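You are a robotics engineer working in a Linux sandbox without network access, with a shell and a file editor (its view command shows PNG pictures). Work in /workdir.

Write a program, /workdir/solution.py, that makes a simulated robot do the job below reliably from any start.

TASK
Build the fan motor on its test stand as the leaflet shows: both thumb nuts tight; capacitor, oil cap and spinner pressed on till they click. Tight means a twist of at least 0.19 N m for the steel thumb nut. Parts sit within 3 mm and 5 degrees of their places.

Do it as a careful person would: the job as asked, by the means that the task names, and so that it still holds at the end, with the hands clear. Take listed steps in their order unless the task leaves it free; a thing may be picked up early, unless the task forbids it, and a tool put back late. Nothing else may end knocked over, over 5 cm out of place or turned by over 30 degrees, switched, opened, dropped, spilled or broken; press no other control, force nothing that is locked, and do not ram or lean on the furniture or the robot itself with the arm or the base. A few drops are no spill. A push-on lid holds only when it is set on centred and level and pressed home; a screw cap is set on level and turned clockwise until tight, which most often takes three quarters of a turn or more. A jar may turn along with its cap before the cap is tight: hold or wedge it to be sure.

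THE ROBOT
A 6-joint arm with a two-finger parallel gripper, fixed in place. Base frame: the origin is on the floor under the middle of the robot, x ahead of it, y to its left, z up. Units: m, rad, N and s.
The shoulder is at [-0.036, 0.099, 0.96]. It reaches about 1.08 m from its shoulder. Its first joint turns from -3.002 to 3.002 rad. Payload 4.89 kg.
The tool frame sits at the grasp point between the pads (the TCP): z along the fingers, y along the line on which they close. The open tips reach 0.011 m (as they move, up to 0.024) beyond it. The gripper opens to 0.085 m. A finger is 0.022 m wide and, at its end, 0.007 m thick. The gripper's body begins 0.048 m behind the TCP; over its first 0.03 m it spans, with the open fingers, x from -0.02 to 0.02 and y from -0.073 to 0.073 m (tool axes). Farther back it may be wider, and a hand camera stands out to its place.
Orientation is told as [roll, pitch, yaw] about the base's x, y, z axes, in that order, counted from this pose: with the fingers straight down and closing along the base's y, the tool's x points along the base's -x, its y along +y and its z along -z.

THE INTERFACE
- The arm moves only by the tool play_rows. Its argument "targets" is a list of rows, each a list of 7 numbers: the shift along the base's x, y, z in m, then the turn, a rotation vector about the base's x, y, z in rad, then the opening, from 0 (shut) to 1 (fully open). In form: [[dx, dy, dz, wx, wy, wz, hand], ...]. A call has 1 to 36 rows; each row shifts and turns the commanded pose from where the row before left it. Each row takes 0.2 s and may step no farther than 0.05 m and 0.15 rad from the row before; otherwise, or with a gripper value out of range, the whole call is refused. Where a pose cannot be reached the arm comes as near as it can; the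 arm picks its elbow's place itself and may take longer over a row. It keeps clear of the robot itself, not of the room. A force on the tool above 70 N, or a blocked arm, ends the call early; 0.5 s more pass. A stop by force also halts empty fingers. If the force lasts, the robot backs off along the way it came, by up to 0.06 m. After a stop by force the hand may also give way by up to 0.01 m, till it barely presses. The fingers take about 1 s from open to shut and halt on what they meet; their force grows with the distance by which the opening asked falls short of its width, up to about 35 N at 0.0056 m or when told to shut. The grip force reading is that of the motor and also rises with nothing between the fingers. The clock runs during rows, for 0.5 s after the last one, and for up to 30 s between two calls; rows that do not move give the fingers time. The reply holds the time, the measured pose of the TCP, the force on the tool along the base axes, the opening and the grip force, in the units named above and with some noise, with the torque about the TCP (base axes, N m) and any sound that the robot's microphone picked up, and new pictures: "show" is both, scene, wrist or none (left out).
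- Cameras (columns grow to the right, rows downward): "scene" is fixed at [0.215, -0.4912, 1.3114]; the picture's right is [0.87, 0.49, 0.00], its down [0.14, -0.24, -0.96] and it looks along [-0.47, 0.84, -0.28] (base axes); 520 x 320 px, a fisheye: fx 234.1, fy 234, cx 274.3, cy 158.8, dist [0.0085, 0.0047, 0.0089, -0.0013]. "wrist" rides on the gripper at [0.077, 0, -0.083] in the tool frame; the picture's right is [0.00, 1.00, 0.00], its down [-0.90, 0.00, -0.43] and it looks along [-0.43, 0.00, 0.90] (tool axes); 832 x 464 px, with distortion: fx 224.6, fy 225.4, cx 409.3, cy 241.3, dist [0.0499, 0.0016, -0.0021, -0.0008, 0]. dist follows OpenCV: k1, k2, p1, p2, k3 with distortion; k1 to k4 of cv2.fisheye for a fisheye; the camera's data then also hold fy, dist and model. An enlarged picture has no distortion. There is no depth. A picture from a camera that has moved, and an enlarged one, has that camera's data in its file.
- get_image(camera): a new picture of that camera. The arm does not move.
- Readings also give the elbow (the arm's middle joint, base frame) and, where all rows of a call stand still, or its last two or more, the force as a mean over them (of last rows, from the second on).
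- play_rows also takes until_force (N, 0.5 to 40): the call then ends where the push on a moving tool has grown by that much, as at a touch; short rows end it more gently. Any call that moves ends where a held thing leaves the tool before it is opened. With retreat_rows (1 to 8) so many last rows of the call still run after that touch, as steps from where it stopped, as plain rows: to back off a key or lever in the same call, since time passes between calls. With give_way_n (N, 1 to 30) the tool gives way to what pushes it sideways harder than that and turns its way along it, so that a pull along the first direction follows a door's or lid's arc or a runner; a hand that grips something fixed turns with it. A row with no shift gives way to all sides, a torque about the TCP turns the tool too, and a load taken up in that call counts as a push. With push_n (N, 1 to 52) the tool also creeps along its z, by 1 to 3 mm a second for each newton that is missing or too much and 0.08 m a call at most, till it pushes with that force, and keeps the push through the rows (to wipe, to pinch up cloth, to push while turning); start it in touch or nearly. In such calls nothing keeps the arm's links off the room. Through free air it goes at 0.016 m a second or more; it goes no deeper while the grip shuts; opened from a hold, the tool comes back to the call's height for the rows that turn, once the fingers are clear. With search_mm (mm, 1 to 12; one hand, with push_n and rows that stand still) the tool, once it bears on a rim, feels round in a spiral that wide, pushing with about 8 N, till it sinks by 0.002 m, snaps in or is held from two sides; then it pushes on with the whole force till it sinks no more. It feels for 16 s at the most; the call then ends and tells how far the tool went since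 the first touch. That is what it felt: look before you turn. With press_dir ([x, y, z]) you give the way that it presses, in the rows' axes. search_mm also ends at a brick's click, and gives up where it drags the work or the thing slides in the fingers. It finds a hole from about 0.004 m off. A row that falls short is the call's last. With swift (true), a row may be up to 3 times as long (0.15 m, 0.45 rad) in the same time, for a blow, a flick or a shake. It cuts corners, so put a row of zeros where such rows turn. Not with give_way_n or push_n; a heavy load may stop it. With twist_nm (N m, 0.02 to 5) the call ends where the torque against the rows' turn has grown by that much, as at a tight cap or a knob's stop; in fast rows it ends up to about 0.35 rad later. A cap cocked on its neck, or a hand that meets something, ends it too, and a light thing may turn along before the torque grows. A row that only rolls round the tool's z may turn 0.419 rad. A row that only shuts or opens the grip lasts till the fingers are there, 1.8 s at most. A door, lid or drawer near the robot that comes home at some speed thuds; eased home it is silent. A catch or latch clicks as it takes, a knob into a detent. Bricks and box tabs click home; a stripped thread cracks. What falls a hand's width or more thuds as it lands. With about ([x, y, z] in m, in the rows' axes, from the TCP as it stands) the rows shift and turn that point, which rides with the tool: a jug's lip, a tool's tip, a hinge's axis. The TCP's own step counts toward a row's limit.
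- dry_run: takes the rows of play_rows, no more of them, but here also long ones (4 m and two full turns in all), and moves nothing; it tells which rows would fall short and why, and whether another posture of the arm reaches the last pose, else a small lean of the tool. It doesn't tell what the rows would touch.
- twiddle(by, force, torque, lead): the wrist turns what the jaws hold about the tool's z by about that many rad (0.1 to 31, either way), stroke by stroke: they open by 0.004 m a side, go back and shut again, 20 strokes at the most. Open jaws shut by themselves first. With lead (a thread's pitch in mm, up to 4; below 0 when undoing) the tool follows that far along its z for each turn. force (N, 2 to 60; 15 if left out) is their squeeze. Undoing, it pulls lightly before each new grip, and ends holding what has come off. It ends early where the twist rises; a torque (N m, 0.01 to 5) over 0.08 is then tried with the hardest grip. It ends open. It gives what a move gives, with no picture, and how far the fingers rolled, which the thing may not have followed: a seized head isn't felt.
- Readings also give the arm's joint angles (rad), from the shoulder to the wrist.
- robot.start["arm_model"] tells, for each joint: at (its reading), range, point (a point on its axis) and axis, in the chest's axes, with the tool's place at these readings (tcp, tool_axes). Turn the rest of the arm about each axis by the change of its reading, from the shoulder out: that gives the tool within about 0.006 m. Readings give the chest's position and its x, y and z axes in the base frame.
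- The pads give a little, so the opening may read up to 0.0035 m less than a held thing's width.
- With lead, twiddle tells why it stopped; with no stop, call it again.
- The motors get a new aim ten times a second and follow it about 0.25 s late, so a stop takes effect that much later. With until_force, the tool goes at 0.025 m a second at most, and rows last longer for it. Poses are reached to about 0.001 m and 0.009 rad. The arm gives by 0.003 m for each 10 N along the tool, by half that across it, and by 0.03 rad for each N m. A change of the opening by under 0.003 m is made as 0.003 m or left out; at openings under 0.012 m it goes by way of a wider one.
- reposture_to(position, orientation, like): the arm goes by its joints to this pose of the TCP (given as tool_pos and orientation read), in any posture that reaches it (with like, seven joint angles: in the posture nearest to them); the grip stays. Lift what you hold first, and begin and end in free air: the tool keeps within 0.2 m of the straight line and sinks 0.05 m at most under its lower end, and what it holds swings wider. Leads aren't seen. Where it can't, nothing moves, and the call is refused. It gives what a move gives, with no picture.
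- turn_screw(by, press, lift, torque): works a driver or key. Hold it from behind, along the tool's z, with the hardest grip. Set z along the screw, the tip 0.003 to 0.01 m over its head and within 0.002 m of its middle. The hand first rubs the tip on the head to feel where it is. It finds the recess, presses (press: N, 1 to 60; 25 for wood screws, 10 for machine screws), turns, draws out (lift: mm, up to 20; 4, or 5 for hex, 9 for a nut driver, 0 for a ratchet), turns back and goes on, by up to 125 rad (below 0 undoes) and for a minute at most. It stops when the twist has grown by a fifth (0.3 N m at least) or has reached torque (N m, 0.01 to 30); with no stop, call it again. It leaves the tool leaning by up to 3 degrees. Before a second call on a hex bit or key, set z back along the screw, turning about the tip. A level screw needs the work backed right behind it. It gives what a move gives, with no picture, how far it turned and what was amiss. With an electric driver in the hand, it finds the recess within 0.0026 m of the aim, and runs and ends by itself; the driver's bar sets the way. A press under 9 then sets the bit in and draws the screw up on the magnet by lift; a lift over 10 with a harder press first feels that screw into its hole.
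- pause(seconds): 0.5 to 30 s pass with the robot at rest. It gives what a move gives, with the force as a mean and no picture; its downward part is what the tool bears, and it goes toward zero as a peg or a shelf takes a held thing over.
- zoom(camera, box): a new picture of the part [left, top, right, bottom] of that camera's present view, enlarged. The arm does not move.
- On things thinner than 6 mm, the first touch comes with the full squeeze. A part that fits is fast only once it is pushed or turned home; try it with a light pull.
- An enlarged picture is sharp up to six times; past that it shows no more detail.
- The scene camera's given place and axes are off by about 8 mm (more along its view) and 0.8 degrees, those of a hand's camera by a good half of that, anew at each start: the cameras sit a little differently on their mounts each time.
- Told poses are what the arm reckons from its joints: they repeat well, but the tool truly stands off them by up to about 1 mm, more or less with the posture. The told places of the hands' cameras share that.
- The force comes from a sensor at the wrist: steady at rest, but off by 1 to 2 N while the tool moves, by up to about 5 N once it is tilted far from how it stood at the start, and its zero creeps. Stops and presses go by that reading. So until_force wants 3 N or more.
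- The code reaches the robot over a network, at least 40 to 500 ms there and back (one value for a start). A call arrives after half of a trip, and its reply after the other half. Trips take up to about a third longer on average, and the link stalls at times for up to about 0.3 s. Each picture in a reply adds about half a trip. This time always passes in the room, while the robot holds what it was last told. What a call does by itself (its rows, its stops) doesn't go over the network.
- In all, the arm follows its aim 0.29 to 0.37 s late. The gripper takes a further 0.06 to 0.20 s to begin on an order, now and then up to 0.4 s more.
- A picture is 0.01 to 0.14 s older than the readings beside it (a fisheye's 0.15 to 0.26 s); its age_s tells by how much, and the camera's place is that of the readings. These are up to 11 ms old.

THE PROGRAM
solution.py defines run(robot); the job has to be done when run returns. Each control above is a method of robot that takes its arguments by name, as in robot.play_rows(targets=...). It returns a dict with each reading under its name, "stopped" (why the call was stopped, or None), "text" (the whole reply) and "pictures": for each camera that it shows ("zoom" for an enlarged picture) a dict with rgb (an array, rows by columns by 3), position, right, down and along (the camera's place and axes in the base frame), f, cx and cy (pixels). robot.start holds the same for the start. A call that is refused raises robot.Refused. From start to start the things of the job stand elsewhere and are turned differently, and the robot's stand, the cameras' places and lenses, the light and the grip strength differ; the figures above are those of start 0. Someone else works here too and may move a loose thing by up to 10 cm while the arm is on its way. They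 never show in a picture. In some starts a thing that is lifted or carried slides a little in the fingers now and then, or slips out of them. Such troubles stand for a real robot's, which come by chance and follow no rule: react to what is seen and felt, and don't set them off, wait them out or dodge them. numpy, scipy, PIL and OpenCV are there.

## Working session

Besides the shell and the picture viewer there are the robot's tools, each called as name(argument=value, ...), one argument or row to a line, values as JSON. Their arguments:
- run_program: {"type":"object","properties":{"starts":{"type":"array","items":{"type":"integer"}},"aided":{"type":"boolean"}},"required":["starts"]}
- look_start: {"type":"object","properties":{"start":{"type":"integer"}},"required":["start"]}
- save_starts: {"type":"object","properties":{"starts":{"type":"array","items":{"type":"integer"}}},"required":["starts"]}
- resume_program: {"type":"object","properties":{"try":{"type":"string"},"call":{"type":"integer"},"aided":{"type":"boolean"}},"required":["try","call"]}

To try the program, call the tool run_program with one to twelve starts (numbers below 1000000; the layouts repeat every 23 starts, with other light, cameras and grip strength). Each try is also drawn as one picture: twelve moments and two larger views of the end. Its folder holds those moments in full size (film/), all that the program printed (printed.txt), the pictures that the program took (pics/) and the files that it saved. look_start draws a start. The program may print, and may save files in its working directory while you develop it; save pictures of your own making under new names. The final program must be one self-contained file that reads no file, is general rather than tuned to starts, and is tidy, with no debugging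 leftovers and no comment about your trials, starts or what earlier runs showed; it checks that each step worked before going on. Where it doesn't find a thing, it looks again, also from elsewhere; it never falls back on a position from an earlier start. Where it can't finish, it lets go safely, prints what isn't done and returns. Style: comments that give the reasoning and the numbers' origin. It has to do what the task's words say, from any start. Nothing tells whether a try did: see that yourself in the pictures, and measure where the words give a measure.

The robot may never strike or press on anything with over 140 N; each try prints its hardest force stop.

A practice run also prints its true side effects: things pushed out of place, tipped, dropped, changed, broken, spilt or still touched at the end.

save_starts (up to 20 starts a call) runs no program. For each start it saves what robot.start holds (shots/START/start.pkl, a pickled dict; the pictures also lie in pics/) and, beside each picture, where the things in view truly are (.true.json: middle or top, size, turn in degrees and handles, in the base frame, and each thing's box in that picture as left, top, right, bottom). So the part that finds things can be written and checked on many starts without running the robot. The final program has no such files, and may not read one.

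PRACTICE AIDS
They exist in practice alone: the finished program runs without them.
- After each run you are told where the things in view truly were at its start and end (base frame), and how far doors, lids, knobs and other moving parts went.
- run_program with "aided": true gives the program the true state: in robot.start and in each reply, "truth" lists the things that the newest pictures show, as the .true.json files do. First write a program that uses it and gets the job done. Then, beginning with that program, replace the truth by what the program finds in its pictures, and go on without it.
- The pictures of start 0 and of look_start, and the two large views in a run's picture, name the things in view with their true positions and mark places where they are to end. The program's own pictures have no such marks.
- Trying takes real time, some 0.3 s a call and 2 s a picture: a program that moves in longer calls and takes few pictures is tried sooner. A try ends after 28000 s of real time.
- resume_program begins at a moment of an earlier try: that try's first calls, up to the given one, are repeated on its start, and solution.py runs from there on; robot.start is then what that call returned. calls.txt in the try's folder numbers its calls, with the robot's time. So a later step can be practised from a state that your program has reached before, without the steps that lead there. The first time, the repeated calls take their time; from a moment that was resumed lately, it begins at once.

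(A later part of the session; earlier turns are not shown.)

run_program(
  starts=[32,33,34,35,36],
  aided=true,
)

```text
start 32: the program ran to its end; ended at 2015 s after 904 calls; force stops 0; side effects: none; picture: runs/026_start32/film.png
truly, at the start (base frame, m): motor test stand middle [0.495, 0.636, 0.812], turned -45.0 degrees; red rear bracket middle [0.339, 0.684, 0.784], turned -80.0 degrees; sleeve bearing middle [0.452, 0.752, 0.767], turned 83.0 degrees; sleeve bearing middle [0.266, 0.634, 0.776], turned 21.0 degrees; felt ring middle [0.244, 0.781, 0.778], turned -45.0 degrees; wound stator middle [0.378, 0.788, 0.785], turned -45.0 degrees; cage rotor middle [0.576, 0.607, 0.798], turned 49.0 degrees; yellow spacer middle [0.587, 0.495, 0.774], turned -45.0 degrees; silver front bracket middle [0.276, 0.863, 0.782], turned -45.0 degrees; teal fan blade middle [0.736, 0.469, 0.783], turned 127.0 degrees; steel thumb nut middle [0.557, 0.415, 0.778], turned 35.0 degrees; steel thumb nut middle [0.686, 0.61, 0.772], turned -44.0 degrees; black oil cap middle [0.587, 0.328, 0.777], turned 103.0 degrees; cream spinner middle [0.632, 0.405, 0.779], turned -11.0 degrees; blue run capacitor middle [0.392, 0.858, 0.782], turned -47.0 degrees; rotor board middle [0.651, 0.431, 0.775], turned -45.0 degrees
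truly, at the end (base frame, m): motor test stand middle [0.495, 0.636, 0.812], turned -45.0 degrees; red rear bracket middle [0.495, 0.637, 0.8], turned -45.0 degrees; wound stator middle [0.495, 0.637, 0.821], turned -46.0 degrees; cage rotor middle [0.495, 0.636, 0.85], turned -37.0 degrees; silver front bracket middle [0.495, 0.636, 0.843], turned -45.0 degrees; teal fan blade middle [0.495, 0.636, 0.885], turned 136.0 degrees; steel thumb nut middle [0.469, 0.662, 0.86], turned 114.0 degrees; steel thumb nut middle [0.52, 0.611, 0.86], turned 44.0 degrees; black oil cap middle [0.495, 0.636, 0.859], turned -173.0 degrees; cream spinner middle [0.495, 0.636, 0.911], turned -3.0 degrees; blue run capacitor middle [0.512, 0.563, 0.794], turned -66.0 degrees; rotor board middle [0.651, 0.431, 0.775], turned -45.0 degrees
truly, parts that move: upper loop-side guard clip turns from 0 (shut) to 80 (open) degrees: 80 at the start, 80 to 80 on the way, 80 at the end
capacitor fitted
rubber mount fitted
rubber mount fitted
red bracket fitted
bearing fitted
felt ring fitted
stator fitted
rotor fitted
spacer fitted
silver bracket fitted
thumb nut fitted
thumb nut fitted
bearing fitted
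felt ring fitted
oil cap fitted
fan blade fitted
spinner fitted

start 33: the program ran to its end; ended at 1067 s after 417 calls; force stops 0; side effects: none; picture: runs/026_start33/film.png
truly, at the start (base frame, m): motor test stand middle [0.508, 0.533, 0.812], turned -141.0 degrees; rubber mount middle [0.398, 0.561, 0.767], turned 170.0 degrees; rubber mount middle [0.238, 0.67, 0.776], turned -132.0 degrees; red rear bracket middle [0.378, 0.647, 0.788], turned -45.0 degrees; sleeve bearing middle [0.281, 0.661, 0.776], turned -51.0 degrees; felt ring middle [0.272, 0.753, 0.778], turned -45.0 degrees; sleeve bearing middle [0.31, 0.597, 0.776], turned -114.0 degrees; felt ring middle [0.315, 0.711, 0.778], turned -45.0 degrees; wound stator middle [0.489, 0.711, 0.785], turned 71.0 degrees; cage rotor middle [0.617, 0.479, 0.82], turned -161.0 degrees; yellow spacer middle [0.747, 0.506, 0.774], turned -31.0 degrees; silver front bracket middle [0.374, 0.76, 0.782], turned 83.0 degrees; teal fan blade middle [0.842, 0.429, 0.783], turned -131.0 degrees; steel thumb nut middle [0.605, 0.326, 0.778], turned 26.0 degrees; steel thumb nut middle [0.788, 0.311, 0.778], turned -11.0 degrees; black oil cap middle [0.726, 0.342, 0.777], turned -72.0 degrees
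truly, at the end (base frame, m): motor test stand middle [0.508, 0.533, 0.812], turned -141.0 degrees; rubber mount middle [0.48, 0.51, 0.781], turned 69.0 degrees; rubber mount middle [0.536, 0.555, 0.781], turned -167.0 degrees; red rear bracket middle [0.842, 0.137, 0.772], turned -80.0 degrees; sleeve bearing middle [0.281, 0.661, 0.776], turned -51.0 degrees; felt ring middle [0.272, 0.753, 0.778], turned -45.0 degrees; sleeve bearing middle [0.31, 0.597, 0.776], turned -114.0 degrees; felt ring middle [0.315, 0.711, 0.778], turned -45.0 degrees; wound stator middle [0.489, 0.711, 0.785], turned 71.0 degrees; cage rotor middle [0.617, 0.479, 0.82], turned -161.0 degrees; silver front bracket middle [0.374, 0.76, 0.782], turned 83.0 degrees; teal fan blade middle [0.842, 0.429, 0.783], turned -131.0 degrees; steel thumb nut middle [0.605, 0.326, 0.778], turned 26.0 degrees; steel thumb nut middle [0.788, 0.311, 0.778], turned -11.0 degrees; black oil cap middle [0.726, 0.342, 0.777], turned -72.0 degrees; cream spinner middle [0.735, 0.24, 0.779], turned 47.0 degrees
capacitor fitted
rubber mount fitted
rubber mount fitted
red bracket: it slipped out of the fingers; trying again
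stopped: the red bracket could not be fitted. Not done: red bracket, bearing, felt ring, stator, rotor, spacer, silver bracket, thumb nut, thumb nut, bearing, felt ring, oil cap, fan blade, spinner

start 34: the program ran to its end; ended at 2061 s after 990 calls; force stops 0; side effects: none; picture: runs/026_start34/film.png
truly, at the start (base frame, m): motor test stand middle [0.685, 0.627, 0.812], turned -145.0 degrees; rubber mount middle [0.315, 0.728, 0.776], turned -156.0 degrees; rubber mount middle [0.368, 0.689, 0.776], turned 20.0 degrees; red rear bracket middle [0.494, 0.578, 0.776], turned -136.0 degrees; sleeve bearing middle [0.426, 0.667, 0.776], turned 7.0 degrees; felt ring middle [0.378, 0.788, 0.778], turned -45.0 degrees; sleeve bearing middle [0.429, 0.616, 0.776], turned -66.0 degrees; felt ring middle [0.421, 0.746, 0.778], turned -45.0 degrees; wound stator middle [0.567, 0.744, 0.785], turned 55.0 degrees; cage rotor middle [0.816, 0.645, 0.777], turned 23.0 degrees; yellow spacer middle [0.8, 0.464, 0.774], turned -160.0 degrees; silver front bracket middle [0.453, 0.827, 0.782], turned -45.0 degrees; teal fan blade middle [0.987, 0.376, 0.783], turned -81.0 degrees; steel thumb nut middle [0.751, 0.413, 0.778], turned -71.0 degrees; steel thumb nut middle [0.796, 0.38, 0.778], turned -8.0 degrees; black oil cap middle [0.72, 0.324, 0.777], turned -23.0 degrees
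truly, at the end (base frame, m): motor test stand middle [0.685, 0.627, 0.812], turned -145.0 degrees; rubber mount middle [0.655, 0.606, 0.781], turned 70.0 degrees; red rear bracket middle [0.685, 0.627, 0.8], turned -145.0 degrees; wound stator middle [0.685, 0.627, 0.821], turned 34.0 degrees; cage rotor middle [0.685, 0.627, 0.85], turned -24.0 degrees; silver front bracket middle [0.685, 0.627, 0.843], turned -145.0 degrees; teal fan blade middle [0.685, 0.627, 0.885], turned -54.0 degrees; steel thumb nut middle [0.655, 0.606, 0.86], turned -87.0 degrees; steel thumb nut middle [0.714, 0.647, 0.86], turned -23.0 degrees; black oil cap middle [0.685, 0.627, 0.859], turned -6.0 degrees; cream spinner middle [0.685, 0.627, 0.911], turned -1.0 degrees; blue run capacitor middle [0.609, 0.623, 0.794], turned 165.0 degrees
capacitor fitted
rubber mount fitted
rubber mount fitted
red bracket fitted
bearing fitted
felt ring fitted
stator fitted
rotor fitted
spacer fitted
silver bracket fitted
thumb nut fitted
thumb nut fitted
bearing fitted
felt ring fitted
oil cap fitted
fan blade fitted
spinner fitted

start 35: the program ran to its end; ended at 2437 s after 1056 calls; force stops 0; side effects: none; picture: runs/026_start35/film.png
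truly, at the start (base frame, m): motor test stand middle [0.526, 0.509, 0.812], turned 32.0 degrees; rubber mount middle [0.398, 0.746, 0.776], turned 162.0 degrees; rubber mount middle [0.544, 0.72, 0.77], turned 115.0 degrees; red rear bracket middle [0.403, 0.623, 0.787], turned 146.0 degrees; sleeve bearing middle [0.371, 0.544, 0.767], turned -157.0 degrees; felt ring middle [0.272, 0.753, 0.778], turned -45.0 degrees; sleeve bearing middle [0.335, 0.594, 0.776], turned -66.0 degrees; felt ring middle [0.315, 0.711, 0.778], turned -45.0 degrees; wound stator middle [0.465, 0.692, 0.785], turned 36.0 degrees; cage rotor middle [0.804, 0.599, 0.777], turned 141.0 degrees; yellow spacer middle [0.667, 0.506, 0.766], turned 48.0 degrees; silver front bracket middle [0.352, 0.848, 0.779], turned -63.0 degrees; teal fan blade middle [0.832, 0.425, 0.783], turned 125.0 degrees; steel thumb nut middle [0.639, 0.389, 0.778], turned -35.0 degrees; steel thumb nut middle [0.798, 0.25, 0.77], turned -32.0 degrees; black oil cap middle [0.717, 0.297, 0.777], turned -23.0 degrees
truly, at the end (base frame, m): motor test stand middle [0.526, 0.509, 0.812], turned 32.0 degrees; rubber mount middle [0.496, 0.49, 0.781], turned 117.0 degrees; red rear bracket middle [0.527, 0.509, 0.8], turned -148.0 degrees; wound stator middle [0.526, 0.509, 0.821], turned 33.0 degrees; cage rotor middle [0.527, 0.509, 0.85], turned -124.0 degrees; silver front bracket middle [0.527, 0.508, 0.843], turned -148.0 degrees; teal fan blade middle [0.527, 0.509, 0.885], turned 122.0 degrees; steel thumb nut middle [0.557, 0.528, 0.86], turned -1.0 degrees; black oil cap middle [0.527, 0.508, 0.859], turned 3.0 degrees; cream spinner middle [0.527, 0.509, 0.911], turned 8.0 degrees; rotor board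 middle [0.729, 0.373, 0.775], turned -44.0 degrees; stator board middle [0.361, 0.714, 0.769], turned -45.0 degrees
capacitor fitted
rubber mount fitted
the rubber mount is not where it was; trying again
rubber mount fitted
red bracket fitted
bearing fitted
felt ring fitted
stator fitted
rotor fitted
spacer fitted
silver bracket fitted
thumb nut fitted
thumb nut fitted
bearing fitted
felt ring fitted
oil cap fitted
fan blade fitted
spinner fitted

start 36: the program ran to its end; ended at 2762 s after 1149 calls; force stops 0; side effects: none; picture: runs/026_start36/film.png
truly, at the start (base frame, m): motor test stand middle [0.593, 0.51, 0.812], turned -146.0 degrees; rubber mount middle [0.332, 0.507, 0.776], turned -158.0 degrees; rubber mount middle [0.354, 0.477, 0.776], turned 119.0 degrees; red rear bracket middle [0.419, 0.54, 0.782], turned 11.0 degrees; sleeve bearing middle [0.392, 0.81, 0.768], turned -44.0 degrees; felt ring middle [0.272, 0.682, 0.778], turned -45.0 degrees; sleeve bearing middle [0.523, 0.617, 0.767], turned -15.0 degrees; felt ring middle [0.315, 0.64, 0.778], turned -45.0 degrees; wound stator middle [0.449, 0.647, 0.785], turned -45.0 degrees; cage rotor middle [0.748, 0.428, 0.829], turned -146.0 degrees; yellow spacer middle [0.636, 0.412, 0.765], turned -15.0 degrees; silver front bracket middle [0.346, 0.721, 0.782], turned -45.0 degrees; teal fan blade middle [0.841, 0.253, 0.783], turned 142.0 degrees; steel thumb nut middle [0.589, 0.308, 0.778], turned -122.0 degrees; steel thumb nut middle [0.703, 0.222, 0.778], turned -116.0 degrees; black oil cap middle [0.662, 0.151, 0.777], turned 179.0 degrees
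truly, at the end (base frame, m): motor test stand middle [0.593, 0.511, 0.812], turned -146.0 degrees; rubber mount middle [0.562, 0.49, 0.781], turned 161.0 degrees; red rear bracket middle [0.593, 0.511, 0.8], turned 34.0 degrees; wound stator middle [0.592, 0.511, 0.821], turned -146.0 degrees; cage rotor middle [0.593, 0.511, 0.85], turned -137.0 degrees; silver front bracket middle [0.593, 0.511, 0.843], turned -147.0 degrees; teal fan blade middle [0.593, 0.511, 0.885], turned -146.0 degrees; steel thumb nut middle [0.623, 0.531, 0.86], turned -135.0 degrees; black oil cap middle [0.593, 0.511, 0.859], turned -165.0 degrees; cream spinner middle [0.593, 0.511, 0.911], turned 75.0 degrees; blue run capacitor middle [0.517, 0.508, 0.794], turned 90.0 degrees; rotor board middle [0.722, 0.276, 0.775], turned -43.0 degrees; stator board middle [0.361, 0.643, 0.769], turned -45.0 degrees
capacitor fitted
rubber mount fitted
rubber mount fitted
red bracket fitted
bearing fitted
felt ring fitted
stator fitted
rotor fitted
spacer fitted
silver bracket fitted
thumb nut fitted
thumb nut fitted
bearing fitted
felt ring fitted
oil cap fitted
fan blade fitted
spinner fitted
```

```bash
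cd /workdir && ./tr.sh 026_start33 3 | cut -c1-260
```

```text
STEP 3 red bracket at call 182
 #188 confirm red bracket True s0.84 [377.9 647.03 775.95] tilt0.0 yaw135.0 |[0.1 -0. 0.] tilt 0 (est 0)
 #195 hold still- s0.77/0.77 moved [0.1 0.03 0.01] [0.19 -0.37 -0.09] |[0.7 0.5 0.1] tilt 0 (est 0)
 #196 take c1.3 w36.0/36.0 ff33 phi0 pick0 place0 goal [0. -0. 27.5] tilt0.0 yaw180.0 last look s0.82
 #197 t390 [30.27 -169.61 131.69] F [0. 1. -1.1] Tz-0.02 w0.0 stopped in row 5: the held thing left the tool; the commanded pose is 
 #199 insert raised Mishap('red bracket: it slipped out of the fingers')
 #206 confirm red bracket False s0.84 [377.71 646.4 891.71] tilt0.2 yaw135.3 |[26.3 25.6 -120.7] tilt 141 (est 0)
 #224 confirm red bracket True s0.63 [397.22 667.58 791.62] tilt140.5 yaw130.6 |[1. -0.6 0.6] tilt 141 (est 140) cpu15
 #224 seek red bracket cpu55
 #231 hold still- s0.73/0.73 moved [0.18 0.08 0.24] [-0.35 0.28 0.01] |[0.7 -0.2 0.8] tilt 141 (est 141)
 #232 take c28.8 w36.0/36.0 ff33 phi165 pick42 place42 goal [-15.94 524.64 22.97] tilt140.5 yaw16.2 last look s0.81
 #238 t526 u3.5 [-16.37 524.88 22.46] F [2.1 -1.2 2.] Tz0.17 w36.0 T13
 #240 set_down [848.34 133.57 782.48] tilt140.6 yaw-124.8
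 #247 confirm red bracket True s0.75 [852.39 130.16 778.36] tilt120.6 yaw55.0 |[0.1 -0.1 -0.3] tilt 121 (est 121) cpu14
 #254 hold still- s0.73/0.73 moved [0.09 -0.05 0.11] [0.11 0.21 0.05] |[-0.1 -0.1 -0.3] tilt 121 (est 121)
 #255 take c17.9 w12.0/12.0 ff33 phi90 pick31 place31 goal [-22.86 522.27 18.57] tilt120.6 yaw61.3 last look s0.78
 #260 t593 u3.5 [-23.49 522.81 18.11] F [0.6 1.2 1.8] Tz-0.05 w12.0 T13
 #262 set_down [852.6 139.64 778.13] tilt120.9 yaw-79.8
 #269 confirm red bracket True s0.69 [852.44 139.61 778.2] tilt121.2 yaw-79.7 |[0.7 -0.8 0.] tilt 121 (est 121)
 #276 hold still- s0.65/0.65 moved [0.16 0.07 -0.15] [0.19 -0.09 -0.04] |[-0.2 -0.8 -0.] tilt 121 (est 121)
 #277 take c18.2 w12.0/12.0 ff33 phi90 pick31 place31 goal [-22.8 522.24 18.58] tilt121.2 yaw61.4 last look s0.60
 #284 set_down [851.76 139.17 778.26] tilt121.0 yaw-80.1
 #290 confirm red bracket True s0.69 [851.14 138.96 778.76] tilt121.2 yaw-80.2 |[-0. -0.2 -0.6] tilt 121 (est 121)
 #297 hold still- s0.64/0.64 moved [-0.05 0.09 0.04] [0.06 -0.03 -0.01] |[0.3 -0.3 -0.2] tilt 121 (est 121)
 #298 take c18.1 w12.0/12.0 ff32 phi90 pick31 place31 goal [-22.81 522.24 18.57] tilt121.2 yaw61.4 last look s0.55
 #305 set_down [852.08 138.62 778.43] tilt121.2 yaw-80.0
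 #312 confirm red bracket True s0.74 [852.26 138.54 778.23] tilt121.0 yaw-80.1 |[-0.1 -0.8 -0.] tilt 121 (est 121)
 #319 hold still- s0.65/0.65 moved [-0.19 0.12 -0.12] [0.29 -0.25 -0.05] |[0.3 -0.7 0.1] tilt 121 (est 121)
 #320 take c18.2 w12.0/12.0 ff32 phi90 pick31 place31 goal [-22.82 522.24 18.55] tilt121.0 yaw61.3 last look s0.61
 #325 t793 u3.5 [-23.68 521.35 18.18] F [0.6 0.9 2.] Tz-0.06 w12.0 T13
 #327 set_down [851.84 140.89 778.2] tilt120.9 yaw-80.0
 #334 confirm red bracket True s0.74 [851.92 140.64 778.38] tilt121.1 yaw-80.1 |[0.2 0.1 -0.2] tilt 121 (est 121)
 #341 hold still- s0.53/0.53 moved [0.21 0.17 -0.04] [0.32 0.22 0.06] |[0.5 -0.1 -0.3] tilt 121 (est 121)
 #342 take c18.2 w12.0/12.0 ff33 phi90 pick33 place33 goal [-22.81 522.24 18.6] tilt121.1 yaw61.4 last look s0.57
 #349 set_down [851.73 139.77 778.61] tilt120.9 yaw-80.1
 #356 confirm red bracket True s0.60 [851.5 139.81 778.58] tilt121.1 yaw-80.5 |[0.6 -1.1 -0.4] tilt 121 (est 121) cpu18
 #363 hold still- s0.61/0.61 moved [-0.29 0.07 0.01] [-0.42 0.06 0.09] |[0.6 -1. -0.2] tilt 121 (est 121)
 #364 take c18.0 w12.0/12.0 ff33 phi90 pick34 place34 goal [-22.81 522.24 18.64] tilt121.1 yaw-118.6 last look s0.50
 #369 t925 u3.5 [-22.88 522.46 18.26] F [1.1 0.3 2.9] Tz0.02 w12.0 T13
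 #371 set_down [851.91 139.53 778.28] tilt121.3 yaw100.5
 #377 confirm red bracket True s0.74 [851.85 139.29 778.37] tilt121.0 yaw100.3 |[0.3 -0.5 -0.2] tilt 121 (est 121)
 #384 hold still- s0.60/0.60 moved [-0.11 0.03 -0.01] [-0.54 -0.07 0.05] |[0.6 -0.6 0.1] tilt 121 (est 121)
 #385 take c18.2 w12.0/12.0 ff33 phi91 pick33 place33 goal [-22.82 522.24 18.57] tilt121.0 yaw61.4 last look s0.58
 #392 set_down [852.15 139.68 778.34] tilt121.2 yaw-79.8
 #399 confirm red bracket True s0.69 [852.19 139.53 777.65] tilt121.0 yaw-79.9 |[-0.1 -0.7 0.5] tilt 121 (est 121)
 #406 hold still- s0.59/0.59 moved [0.22 0.13 -0.12] [-0.23 -0.07 -0.07] |[-0.1 -0.6 0.3] tilt 121 (est 121)
 #407 take c18.2 w12.0/12.0 ff33 phi90 pick31 place31 goal [-22.82 522.24 18.54] tilt121.0 yaw61.3 last look s0.62
 #412 t1053 u3.5 [-22.49 522.43 17.82] F [0.3 1.3 1.4] Tz-0.11 w12.0 T13
 #414 set_down [851.58 139.31 777.84] tilt121.1 yaw-80.0
 #414 fit raised Trouble('the red bracket could not be fitted')
```

View /workdir/runs/026_start33/film.png

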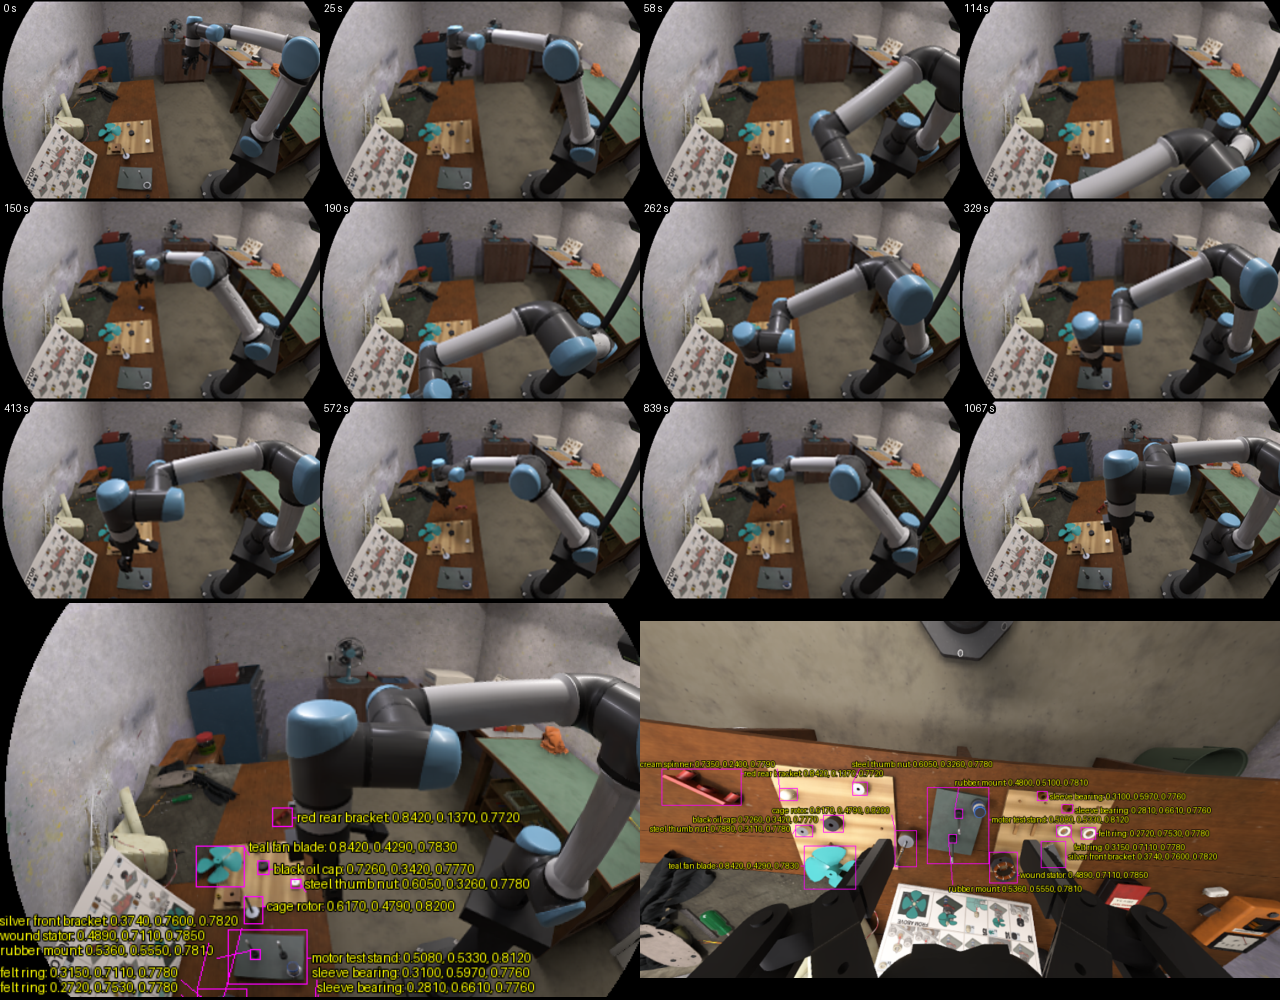

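```bash
cd /workdir && for f in runs/02[0-9]_*/trace.txt; do grep -A6 "left the tool" $f | grep -E "left the tool|confirm|seat" | sed "s/^/$(echo $f | cut -d/ -f2) /" | cut -c1-200; done | sed 's/stopped in row//; s/the held thing left the tool.*//' | head -80; ls runs | tail -32 | tr '\n' ' '
```

```text
023_start0     #812 t1827 [  14.94 -210.85  161.57] F [-0.3  0.3 -0.1] Tz-0.03 w0.0 heard: thud  6: 
023_start0   #821 confirm bearing False s0.93 [393.28 767.61 922.2 ] tilt0.5 yaw64.9 | true d[  -1.3   -3.6 -153.2] tilt 0 (est 0) cpu1
023_start0   #839 confirm bearing True s0.92 [390.45 764.94 769.75] tilt0.0 yaw-10.2 | true d[ 1.6 -0.9 -0.8] tilt 0 (est 0) cpu1
023_start15     #237 t498 [ 49.49 -88.6  131.89] F [-0.5 -0.3 -0.2] Tz0.01 w0.0 heard: thud  10: 
023_start15   #246 confirm red bracket False s0.77 [445.76 654.05 892.51] tilt5.9 yaw25.2 | true d[ -38.9   12.8 -123.5] tilt 0 (est 6) cpu10
023_start15   #264 confirm red bracket True s0.73 [406.07 664.77 769.98] tilt0.0 yaw16.4 | true d[-0.1  1.2 -1. ] tilt 0 (est 0) cpu1
023_start4     #267 t543 until=15 [346.91 -59.21  25.82] F [-0.4  0.1  0. ] Tz0.01 w23.5  4: 
023_start4   #276 confirm felt ring True s0.85 [274.23 826.52 776.66] tilt13.2 yaw1.9 | true d[-0.  -1.7 -0.1] tilt 14 (est 13) cpu1
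023_start4     #369 t714 until=3.5 [-0.5   0.26 43.54] F [-0.8  0.   0.6] Tz0.00 w23.5  10: 
023_start4   #378 seat felt ring 0.1 s0.92 [ 0.52 -0.67 39.58] tilt0.3 yaw0.0 | true d[-0.3 -1.8 -0.3] tilt 0 (est 0) cpu0
023_start4   #384 confirm stator True s0.65 [475.14 775.53 768.88] tilt0.0 yaw56.9 | true d[ 0.9 -1.5  0.1] tilt 0 (est 0) cpu1
024_start3     #278 t624 [-216.82  -98.57  117.13] F [-0.6 -1.1 -0.1] Tz0.02 w0.0  4: 
024_start3   #286 confirm red bracket False s0.71 [269.36 733.54 876.84] tilt11.5 yaw39.3 | true d[  -1.6    1.8 -103.6] tilt 11 (est 12) cpu13
024_start3   #304 confirm red bracket True s0.72 [267.96 735.13 772.82] tilt11.0 yaw38.8 | true d[-0.4  0.2  0.4] tilt 11 (est 11) cpu1
024_start5     #544 t1288 [ 76.33 -19.86 176.56] F [ 0.8 -0.7 -0.5] Tz-0.01 w0.0 heard: thud  12: 
024_start5   #553 confirm thumb nut False s0.92 [535.01 429.32 936.92] tilt0.2 yaw-26.6 | true d[  43.   -18.3 -175.4] tilt 54 (est 0) cpu1
024_start5   #571 confirm thumb nut True s0.74 [573.66 404.88 766.02] tilt54.4 yaw-7.2 | true d[ 0.1 -0.4 -0.5] tilt 54 (est 54) cpu1
024_start5     #1023 t2548 [-233.14  -72.57  161.72] F [ 1.3 -0.9 -0.3] Tz-0.02 w0.0 heard: thud  6: 
024_start5   #1032 confirm bearing False s0.86 [258.31 577.34 922.07] tilt0.1 yaw56.5 | true d[   0.7   -1.3 -153.1] tilt 0 (est 0) cpu1
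024_start5   #1050 confirm bearing True s0.91 [259.08 576.98 769.45] tilt0.0 yaw-0.2 | true d[-0.1 -1.  -0.4] tilt 0 (est 0) cpu1
025_start2     #573 t1207 [ -84.85 -319.21  153.06] F [0.6 0.1 1.2] Tz-0.01 w0.0  5: 
025_start2   #582 confirm silver bracket False s0.67 [463.55 809.4  913.37] tilt0.3 yaw140.2 | true d[   7.4   12.7 -144.9] tilt 0 (est 0) cpu8
025_start2   #599 confirm silver bracket True s0.62 [470.45 822.39 769.36] tilt0.0 yaw140.3 | true d[ 0.6 -0.4 -0.9] tilt 0 (est 0) cpu9
025_start6     #232 t486 [  40.34 -115.76  111.47] F [-0.5 -0.1  0.2] Tz0.01 w0.0 heard: thud  4: 
025_start6   #240 confirm bearing False s0.88 [415.05 633.1  871.38] tilt0.3 yaw52.6 | true d[ -51.1   27.9 -102.4] tilt 0 (est 0) cpu1
025_start6   #258 confirm bearing True s0.90 [363.41 661.01 768.85] tilt0.0 yaw-1.3 | true d[ 0.6 -0.   0.1] tilt 0 (est 0) cpu1
025_start6     #527 t1065 [163.16 250.45 140.43] F [-0.6 -0.2 -0.4] Tz0.01 w0.0  5: 
025_start6   #535 confirm thumb nut False s0.83 [572.96 280.62 900.34] tilt0.3 yaw11.6 | true d[   0.1    0.4 -131.8] tilt 0 (est 0) cpu1
025_start6   #553 confirm thumb nut True s0.80 [572.65 281.07 769.09] tilt0.0 yaw7.6 | true d[ 0.4 -0.1 -0.6] tilt 0 (est 0) cpu1
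025_start7     #821 t1697 until=15 [-195.14  262.48   46.17] F [ 0.  -0.4 -0.8] Tz-0.03 w22.8  8: 
025_start7   #830 confirm felt ring False s0.86 [202.45 895.34 806.57] tilt0.4 yaw44.6 | true d[ -1.5  -1.3 -32.1] tilt 0 (est 0) cpu1
025_start7   #848 confirm felt ring True s0.86 [201.72 894.59 775.75] tilt0.0 yaw4.3 | true d[-0.7 -0.6 -1.2] tilt 0 (est 0) cpu1
026_start33     #197 t390 [  30.27 -169.61  131.69] F [ 0.   1.  -1.1] Tz-0.02 w0.0  5: 
026_start33   #206 confirm red bracket False s0.84 [377.71 646.4  891.71] tilt0.2 yaw135.3 | true d[  26.3   25.6 -120.7] tilt 141 (est 0) cpu8
026_start33   #224 confirm red bracket True s0.63 [397.22 667.58 791.62] tilt140.5 yaw130.6 | true d[ 1.  -0.6  0.6] tilt 141 (est 140) cpu15
014_start8 015_start0 016_start0 016_start4 016_start7 017_start0 018_start0 019_start0 019_start15 019_start4 020_start15 021_start15 022_start4 023_start0 023_start1 023_start15 023_start4 024_start1 024_start19 024_start2 024_start3 024_start5 025_start19 025_start2 025_start6 025_start7 025_start8 026_start32 026_start33 026_start34 026_start35 026_start36 
```

```bash
cd /workdir && cat src/55_find.py
```

```text
# ------------------------------------------------------------- finding parts
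# A colour is told by a = log(red / green) and b = log(green / blue). Shade hardly changes
# them, and a colour cast only shifts them; they are shifted back until felt is at (0, 0).

LEVEL = np.diag([30, 30, 30, 1e5, 1e5, 2.0])    # holds a fit upright
FLAT = np.diag([30, 30, 1e5, 1e5, 1e5, 2.0])    # and at its height, too
BENCH_COLOUR = np.array([0.40, 0.43])
STAND_COLOUR = np.array([-0.13, -0.03])
COLOURS = {
    "slate": lambda a, b: (abs(a + 0.135) < 0.05) & (abs(b + 0.03) < 0.065),
    "grey": lambda a, b: (abs(a + 0.005) < 0.075) & (abs(b + 0.105) < 0.09),
    "white": lambda a, b: (abs(a) < 0.07) & (abs(b - 0.02) < 0.085),
    "red": lambda a, b: (a > 0.45) & (b < 0.25 * a),
    "teal": lambda a, b: (a < -0.3) & (abs(b + 0.05) < 0.15),
    "blue": lambda a, b: b < -0.3,
    "yellow": lambda a, b: (abs(a - 0.15) < 0.19) & (b > a + 0.45),
    "bronze": lambda a, b: (a > 0.25) & (b > a + 0.19) & (b < a + 0.7),
    "copper": lambda a, b: (a > 0.5) & (b > 0.55 * a) & (b < a + 0.2),
    "pine": lambda a, b: (abs(a - 0.16) < 0.1) & (abs(b - 0.27) < 0.15),
    "wood": lambda a, b: (a > 0.085) & (b > 0.45 * a + 0.08),
    "bench": lambda a, b: (a > 0.26) & (b > 0.45 * a + 0.08),
}


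def chroma(rgb):
    tone = np.log(cv2.GaussianBlur(rgb.astype(np.float32), (0, 0), 1.3) + 8)
    return tone[..., :2] - tone[..., 1:]


def cast_by_bench(pictures):
    """The colour cast, from the commonest brown in some pictures: that of the bench top."""
    colours = np.vstack([chroma(rgb)[::4, ::4].reshape(-1, 2) for rgb in pictures])
    middle = BENCH_COLOUR + [0.05, 0.12]    # workshop light is warm
    for radius in (0.2, 0.15, 0.1):
        near = np.linalg.norm(colours - middle, axis=1) < radius
        middle = np.median(colours[near], axis=0) if near.any() else middle
    return middle - BENCH_COLOUR


def cast_by_stand(views, stand):
    """The colour cast, more exactly, from the stand's plain plate."""
    spots = apply(stand, np.mgrid[-70:71:10, -45:46:10, 13:14].reshape(3, -1).T * MM)
    seen = [sample(chroma(view.rgb), view.project(spots)[None])[0][view.shows(view.project(spots))]
            for view in views]
    return np.median(np.vstack(seen), axis=0) - STAND_COLOUR


def paints(rgb, cast):
    """For each colour, the pixels that have it. Glare has no colour: it is steel or pale pine."""
    a, b = np.moveaxis(chroma(rgb) - cast, -1, 0)
    masks = {name: np.uint8(test(a, b)) for name, test in COLOURS.items()}
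    masks["grey"] |= (rgb.min(2) > 240) | (rgb.min(2) > 215) & masks["white"]
    pale = (rgb[..., 0] > 235) & (b > 0.12)
    masks["pine"] |= pale
    masks["ground"] = masks["wood"] | masks["slate"] | pale
    return masks


def disc(radius):
    return cv2.getStructuringElement(cv2.MORPH_ELLIPSE, (2 * int(radius) + 1,) * 2)


def silhouette(view, points, grow):
    """The pixels that a thing covers, from the points of its skin."""
    mask = np.zeros(view.rgb.shape[:2], np.uint8)
    pixels = view.project(points)
    shown = view.shows(pixels, 0)
    if shown.any():
        u, v = np.rint(pixels[shown]).astype(int).T
        mask[v, u] = 1
        mask = cv2.dilate(mask, disc((grow + 1.3 * MM) * view.scale(points[shown].mean(0))))
    return mask


def best_views(views, point, radius, most=5):
    """The views that show the most of a ball, from as many sides as can be."""
    def margin(view):
        pixel = view.project(point)
        return min(*pixel, *(view.size - pixel)) / abs(view.scale(point)) / radius

    left, chosen = sorted((v for v in views if margin(v) > 0.3), key=margin, reverse=True), []
    while left and len(chosen) < most:
        chosen.append(max(left, key=lambda v: min(margin(v), 1) * min(
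            [angle(v.eye - point, other.eye - point) for other in chosen] + [0.5])))
        left.remove(chosen[-1])
    return chosen


class Thing:
    """A part, a board or the stand, where it is."""

    def __init__(self, kind, T, support=1.0):
        self.kind, self.pose, self.support = kind, T, support
        self.fitted = False

    @property
    def centre(self):
        return at(self.pose, self.kind.core)

    @property
    def skin(self):
        return apply(self.pose, self.kind.shape.skin)


def screens(point, radius, things):
    """The things that may hide something of this radius at this point."""
    return [(t.kind.shape, t.pose) for t in things if t.kind not in BOARDS and np.linalg.norm(
        at(t.pose, t.kind.shape.middle) - point) < t.kind.shape.radius + radius + 0.02]


def spot_stand(view, bench):
    """Where a wide view shows a slate patch in a ring of wood, and how clearly (0 to 1)."""
    paint, middle = paints(view.rgb, cast_by_bench([view.rgb])), view.on_level(view.size / 2, bench)
    grid = Grid(middle - 0.6, middle + 0.6, 5 * MM)
    score = 1
    for mask, kernel in ((paint["slate"], disc(11)),
                         (paint["wood"] | paint["pine"], disc(28) - np.pad(disc(22), 6))):
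        score = score * cv2.filter2D(np.float32(view.from_above(mask, grid, bench)), -1, kernel / kernel.sum())
    _, best, _, cell = cv2.minMaxLoc(score)
    return best, grid.points(cell, bench)


class Search:
    """Looks for parts in a set of views: colour proposes a place, and edges decide."""

    def __init__(self, views, bench, cast, known=(), stray=0.17, sought=None):
        """Parts are sought no farther than stray from the boards and the stand. With a kind
        that is sought alone, its colour counts even on top of known things."""
        self.views, self.bench, self.known, self.stray = views, bench, [], stray
        self.spared = sought.colour if sought and sought.colour != "grey" else None
        # The kit is laid out no higher than the rotor board's block; a stray part may rest on anything.
        self.ceiling = max([bench + 30 * MM] + [t.skin[:, 2].max() for t in known if sought]) + 2 * MM
        corners = np.vstack([view.footprint(bench) for view in views])
        middle = np.median(corners, axis=0)
        self.grid = Grid(np.maximum(corners.min(0), middle - 0.65),
                         np.minimum(corners.max(0), middle + 0.65), 2 * MM)
        self.paint = {view: paints(view.rgb, cast) for view in views}
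        self.taken = {view: np.zeros(view.rgb.shape[:2], np.uint8) for view in views}
        for thing in known:
            self.add(thing)
        self.backdrop = {view: self.wide_areas(view) for view in views}

    def add(self, thing):
        """Takes a thing as known. Parts may lie on a board, the stand's plate or the fan."""
        self.known.append(thing)
        if thing.kind not in (FAN, *BOARDS):
            skin = thing.skin[thing.kind.shape.skin[:, 2] > (15 * MM if thing.kind is STAND else -1)]
            for view in self.views:
                covered = silhouette(view, skin, 1 * MM)
                if self.spared not in (None, thing.kind.colour):
                    covered &= ~self.paint[view][self.spared]
                self.taken[view] |= covered

    def wide_areas(self, view):
        """What is not wood and is wider than any part: floor, mat, leaflet, the hand itself."""
        cell = 3 * MM * view.scale(view.on_level(view.size / 2, self.bench))
        other = 1 - (self.paint[view]["ground"] | self.taken[view])
        other = cv2.resize(np.float32(other), None, fx=1 / cell, fy=1 / cell, interpolation=cv2.INTER_AREA)
        wide = np.uint8(cv2.GaussianBlur(other * (1 - cv2.resize(
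            self.paint[view]["teal"], other.shape[::-1])), (0, 0), 8) > 0.66)
        joined = cv2.morphologyEx(np.uint8(other > 0.5), cv2.MORPH_OPEN, disc(1))
        for _ in range(24):
            wide = cv2.dilate(wide, np.ones((3, 3))) & joined
        return cv2.resize(cv2.dilate(wide, disc(1)), tuple(view.size), interpolation=cv2.INTER_NEAREST)

    def share(self, masks, z, grid=None):
        """For each cell at height z, the share of the views in which it is marked."""
        grid = grid or self.grid
        seen, marked = np.zeros((2, *grid.shape), np.float32)
        for view, mask in zip(self.views, masks):
            part, cells = grid.window(view.footprint(z))
            if min(part.shape) > 0:
                flat = view.from_above(mask + 1, part, z)
                seen[cells] += flat > 0
                marked[cells] += flat > 1
        return marked / (seen + 0.5) * (seen > 1)

    def seeds(self, kind):
        """Places where the views agree on a patch of the part's colour and size, clearest first."""
        masks = [self.paint[view][kind.colour] & ~self.taken[view] for view in self.views]
        if kind.colour in ("grey", "white"):
            masks = [mask & ~self.backdrop[view] for view, mask in zip(self.views, masks)]
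        levels = np.arange(self.bench + 8 * MM, self.ceiling + 32 * MM, 4 * MM)
        sigma, strength = 0.6 * kind.patch / self.grid.cell, []
        for z in levels:
            agreed = self.share(masks, z) ** 2
            strength.append(cv2.GaussianBlur(agreed, (0, 0), sigma)
                            - cv2.GaussianBlur(agreed, (0, 0), 2 * sigma))
        level, best = np.argmax(strength, axis=0), np.max(strength, axis=0)
        peaks = (best == cv2.dilate(best, np.ones((2 * int(1.5 * sigma) + 1,) * 2))) & (best > 0.004)
        seeds = [self.grid.points([u, v], levels[level[v, u]])
                 for v, u in sorted(np.argwhere(peaks), key=lambda cell: -best[tuple(cell)])]
        homes = np.vstack([thing.skin[::20] for thing in self.known if thing.kind.fixed])
        return [seed for seed in seeds if np.linalg.norm(homes - seed, axis=1).min() < self.stray]

    def slab(self, kind):
        """The stand or a board, or None: each large patch of its colour is tried turned four ways."""
        agreed = self.share([self.paint[view][kind.colour] for view in self.views], self.bench + 0.01)
        agreed = cv2.morphologyEx(np.uint8(agreed > 0.4), cv2.MORPH_OPEN, disc(3))
        fits = []
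        for contour in cv2.findContours(agreed, cv2.RETR_EXTERNAL, cv2.CHAIN_APPROX_NONE)[0]:
            middle, size, yaw = cv2.minAreaRect(contour)
            middle = self.grid.points(middle, self.bench)
            free = all(np.linalg.norm(t.centre - middle) > 0.1 for t in self.known if t.kind.fixed)
            if min(size) * self.grid.cell < 1.2 * kind.patch or not free:
                continue
            views = best_views(self.views, middle, kind.patch, 8)
            rough = [shift(*middle) @ spin(yaw * DEG + k * np.pi / 2) for k in range(4)]
            rough += list(scan(kind.shape, kind.turns(0, 0), kind.core, middle + kind.core, 0.03, views))
            for T in rough:
                T[2, 3] = self.bench
                fits.append(fit_edges(kind.shape, T, views, 8 * MM, FLAT, rounds=8))
        if fits:
            T, support = fit_edges(kind.shape, max(fits, key=lambda fit: fit[1])[0], self.views, 3 * MM, FLAT)
            if support > 0.6 * kind.clear:
                return Thing(kind, T, support)
        return None

    def stands_out(self, thing, views):
        """Whether a thing shows its colour, and the bench or something known shows around it."""
        contrast, ground = [], []
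        for view in views:
            inner = silhouette(view, thing.skin, 0) > self.taken[view]
            outer = silhouette(view, thing.skin, 7 * MM) > silhouette(view, thing.skin, 2 * MM)
            if inner.any() and outer.any():
                paint = self.paint[view]
                contrast.append(paint[thing.kind.colour][inner].mean() - paint[thing.kind.colour][outer].mean())
                ground.append((paint["ground"] | paint["teal"] | self.taken[view])[outer].mean())
        return len(ground) > 0 and np.mean(contrast) > 0.06 and np.mean(ground) > 0.35

    def settle(self, kind, T, views):
        """Fits a rough pose; what nearly stands upright is also tried as standing quite upright."""
        shape, hiding = kind.shape, screens(at(T, kind.core), kind.shape.radius, self.known)
        reach = max(2 * MM, shape.radius / 14)
        things = [Thing(kind, *fit_edges(shape, T, views, reach, screens=hiding))]
        T = things[0].pose
        if angle(T[:3, 2], UP) < kind.vague:
            T = pose(swing(T[:3, 2], UP) @ T[:3, :3], at(T, kind.core)) @ shift(*-kind.core)
            T, support = fit_edges(shape, T, views, reach, LEVEL, hiding)
            things.append(Thing(kind, T, support + 0.03))
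        return [t for t in things if self.bench - 2 * MM < t.skin[:, 2].min() < self.ceiling]

    def match(self, kind, seed, tilts, views, guesses=()):
        """The pose near a seed whose edges the views bear out best, or None."""
        poses = list(guesses)
        for least, most in tilts:
            poses += list(scan(kind.shape, kind.turns(least, most), kind.core,
                               seed - min(0.25 * kind.patch, 8 * MM) * UP, 4 * MM + 0.4 * kind.patch,
                               views, 4 if most else 1))
        return max((thing for T in poses for thing in self.settle(kind, T, views)),
                   key=lambda thing: thing.support, default=None)

    def recognise(self, kind, seed, tilts, guesses=()):
        """A part of this kind near a seed, or None."""
        views = best_views(self.views, seed, kind.patch)
        best = self.match(kind, seed, tilts, views, guesses) if len(views) > 1 else None
        if best and best.support > 0.55 * kind.clear and self.stands_out(best, views):
            return best
        return None

    def find(self, kind, count, thorough):
        """Up to count parts of a kind: only clear ones, or else the best at any tilt."""
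        if kind.fixed:
            return [thing for thing in [self.slab(kind)] if thing]
        seeds, found = self.seeds(kind), []
        for tilts in kind.tilts if thorough else kind.tilts[:1]:
            for seed in seeds[:count + (3 if kind.folds else 6)]:
                thing = self.recognise(kind, seed, tilts)
                if thing is None:
                    continue
                rivals = [t for t in found if np.linalg.norm(t.centre - thing.centre) < kind.patch]
                if all(rival.support < thing.support for rival in rivals):
                    found = [t for t in found if t not in rivals] + [thing]
                found.sort(key=lambda t: -t.support)
                if len(found) >= count and found[count - 1].support > kind.clear:
                    return found[:count]
        return [thing for thing in found if thorough or thing.support > kind.clear][:count]

    def complete(self, wanted):
        """Adds what is lacking of (kind, count) pairs. Doubtful things are left till the end,
        when everything that they might be taken for is known."""
        for thorough in (False, True):
            for kind, count in wanted:
                lacking = count - sum(thing.kind is kind for thing in self.known)
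                for thing in self.find(kind, lacking, thorough) if lacking > 0 else ():
                    self.add(thing)
```

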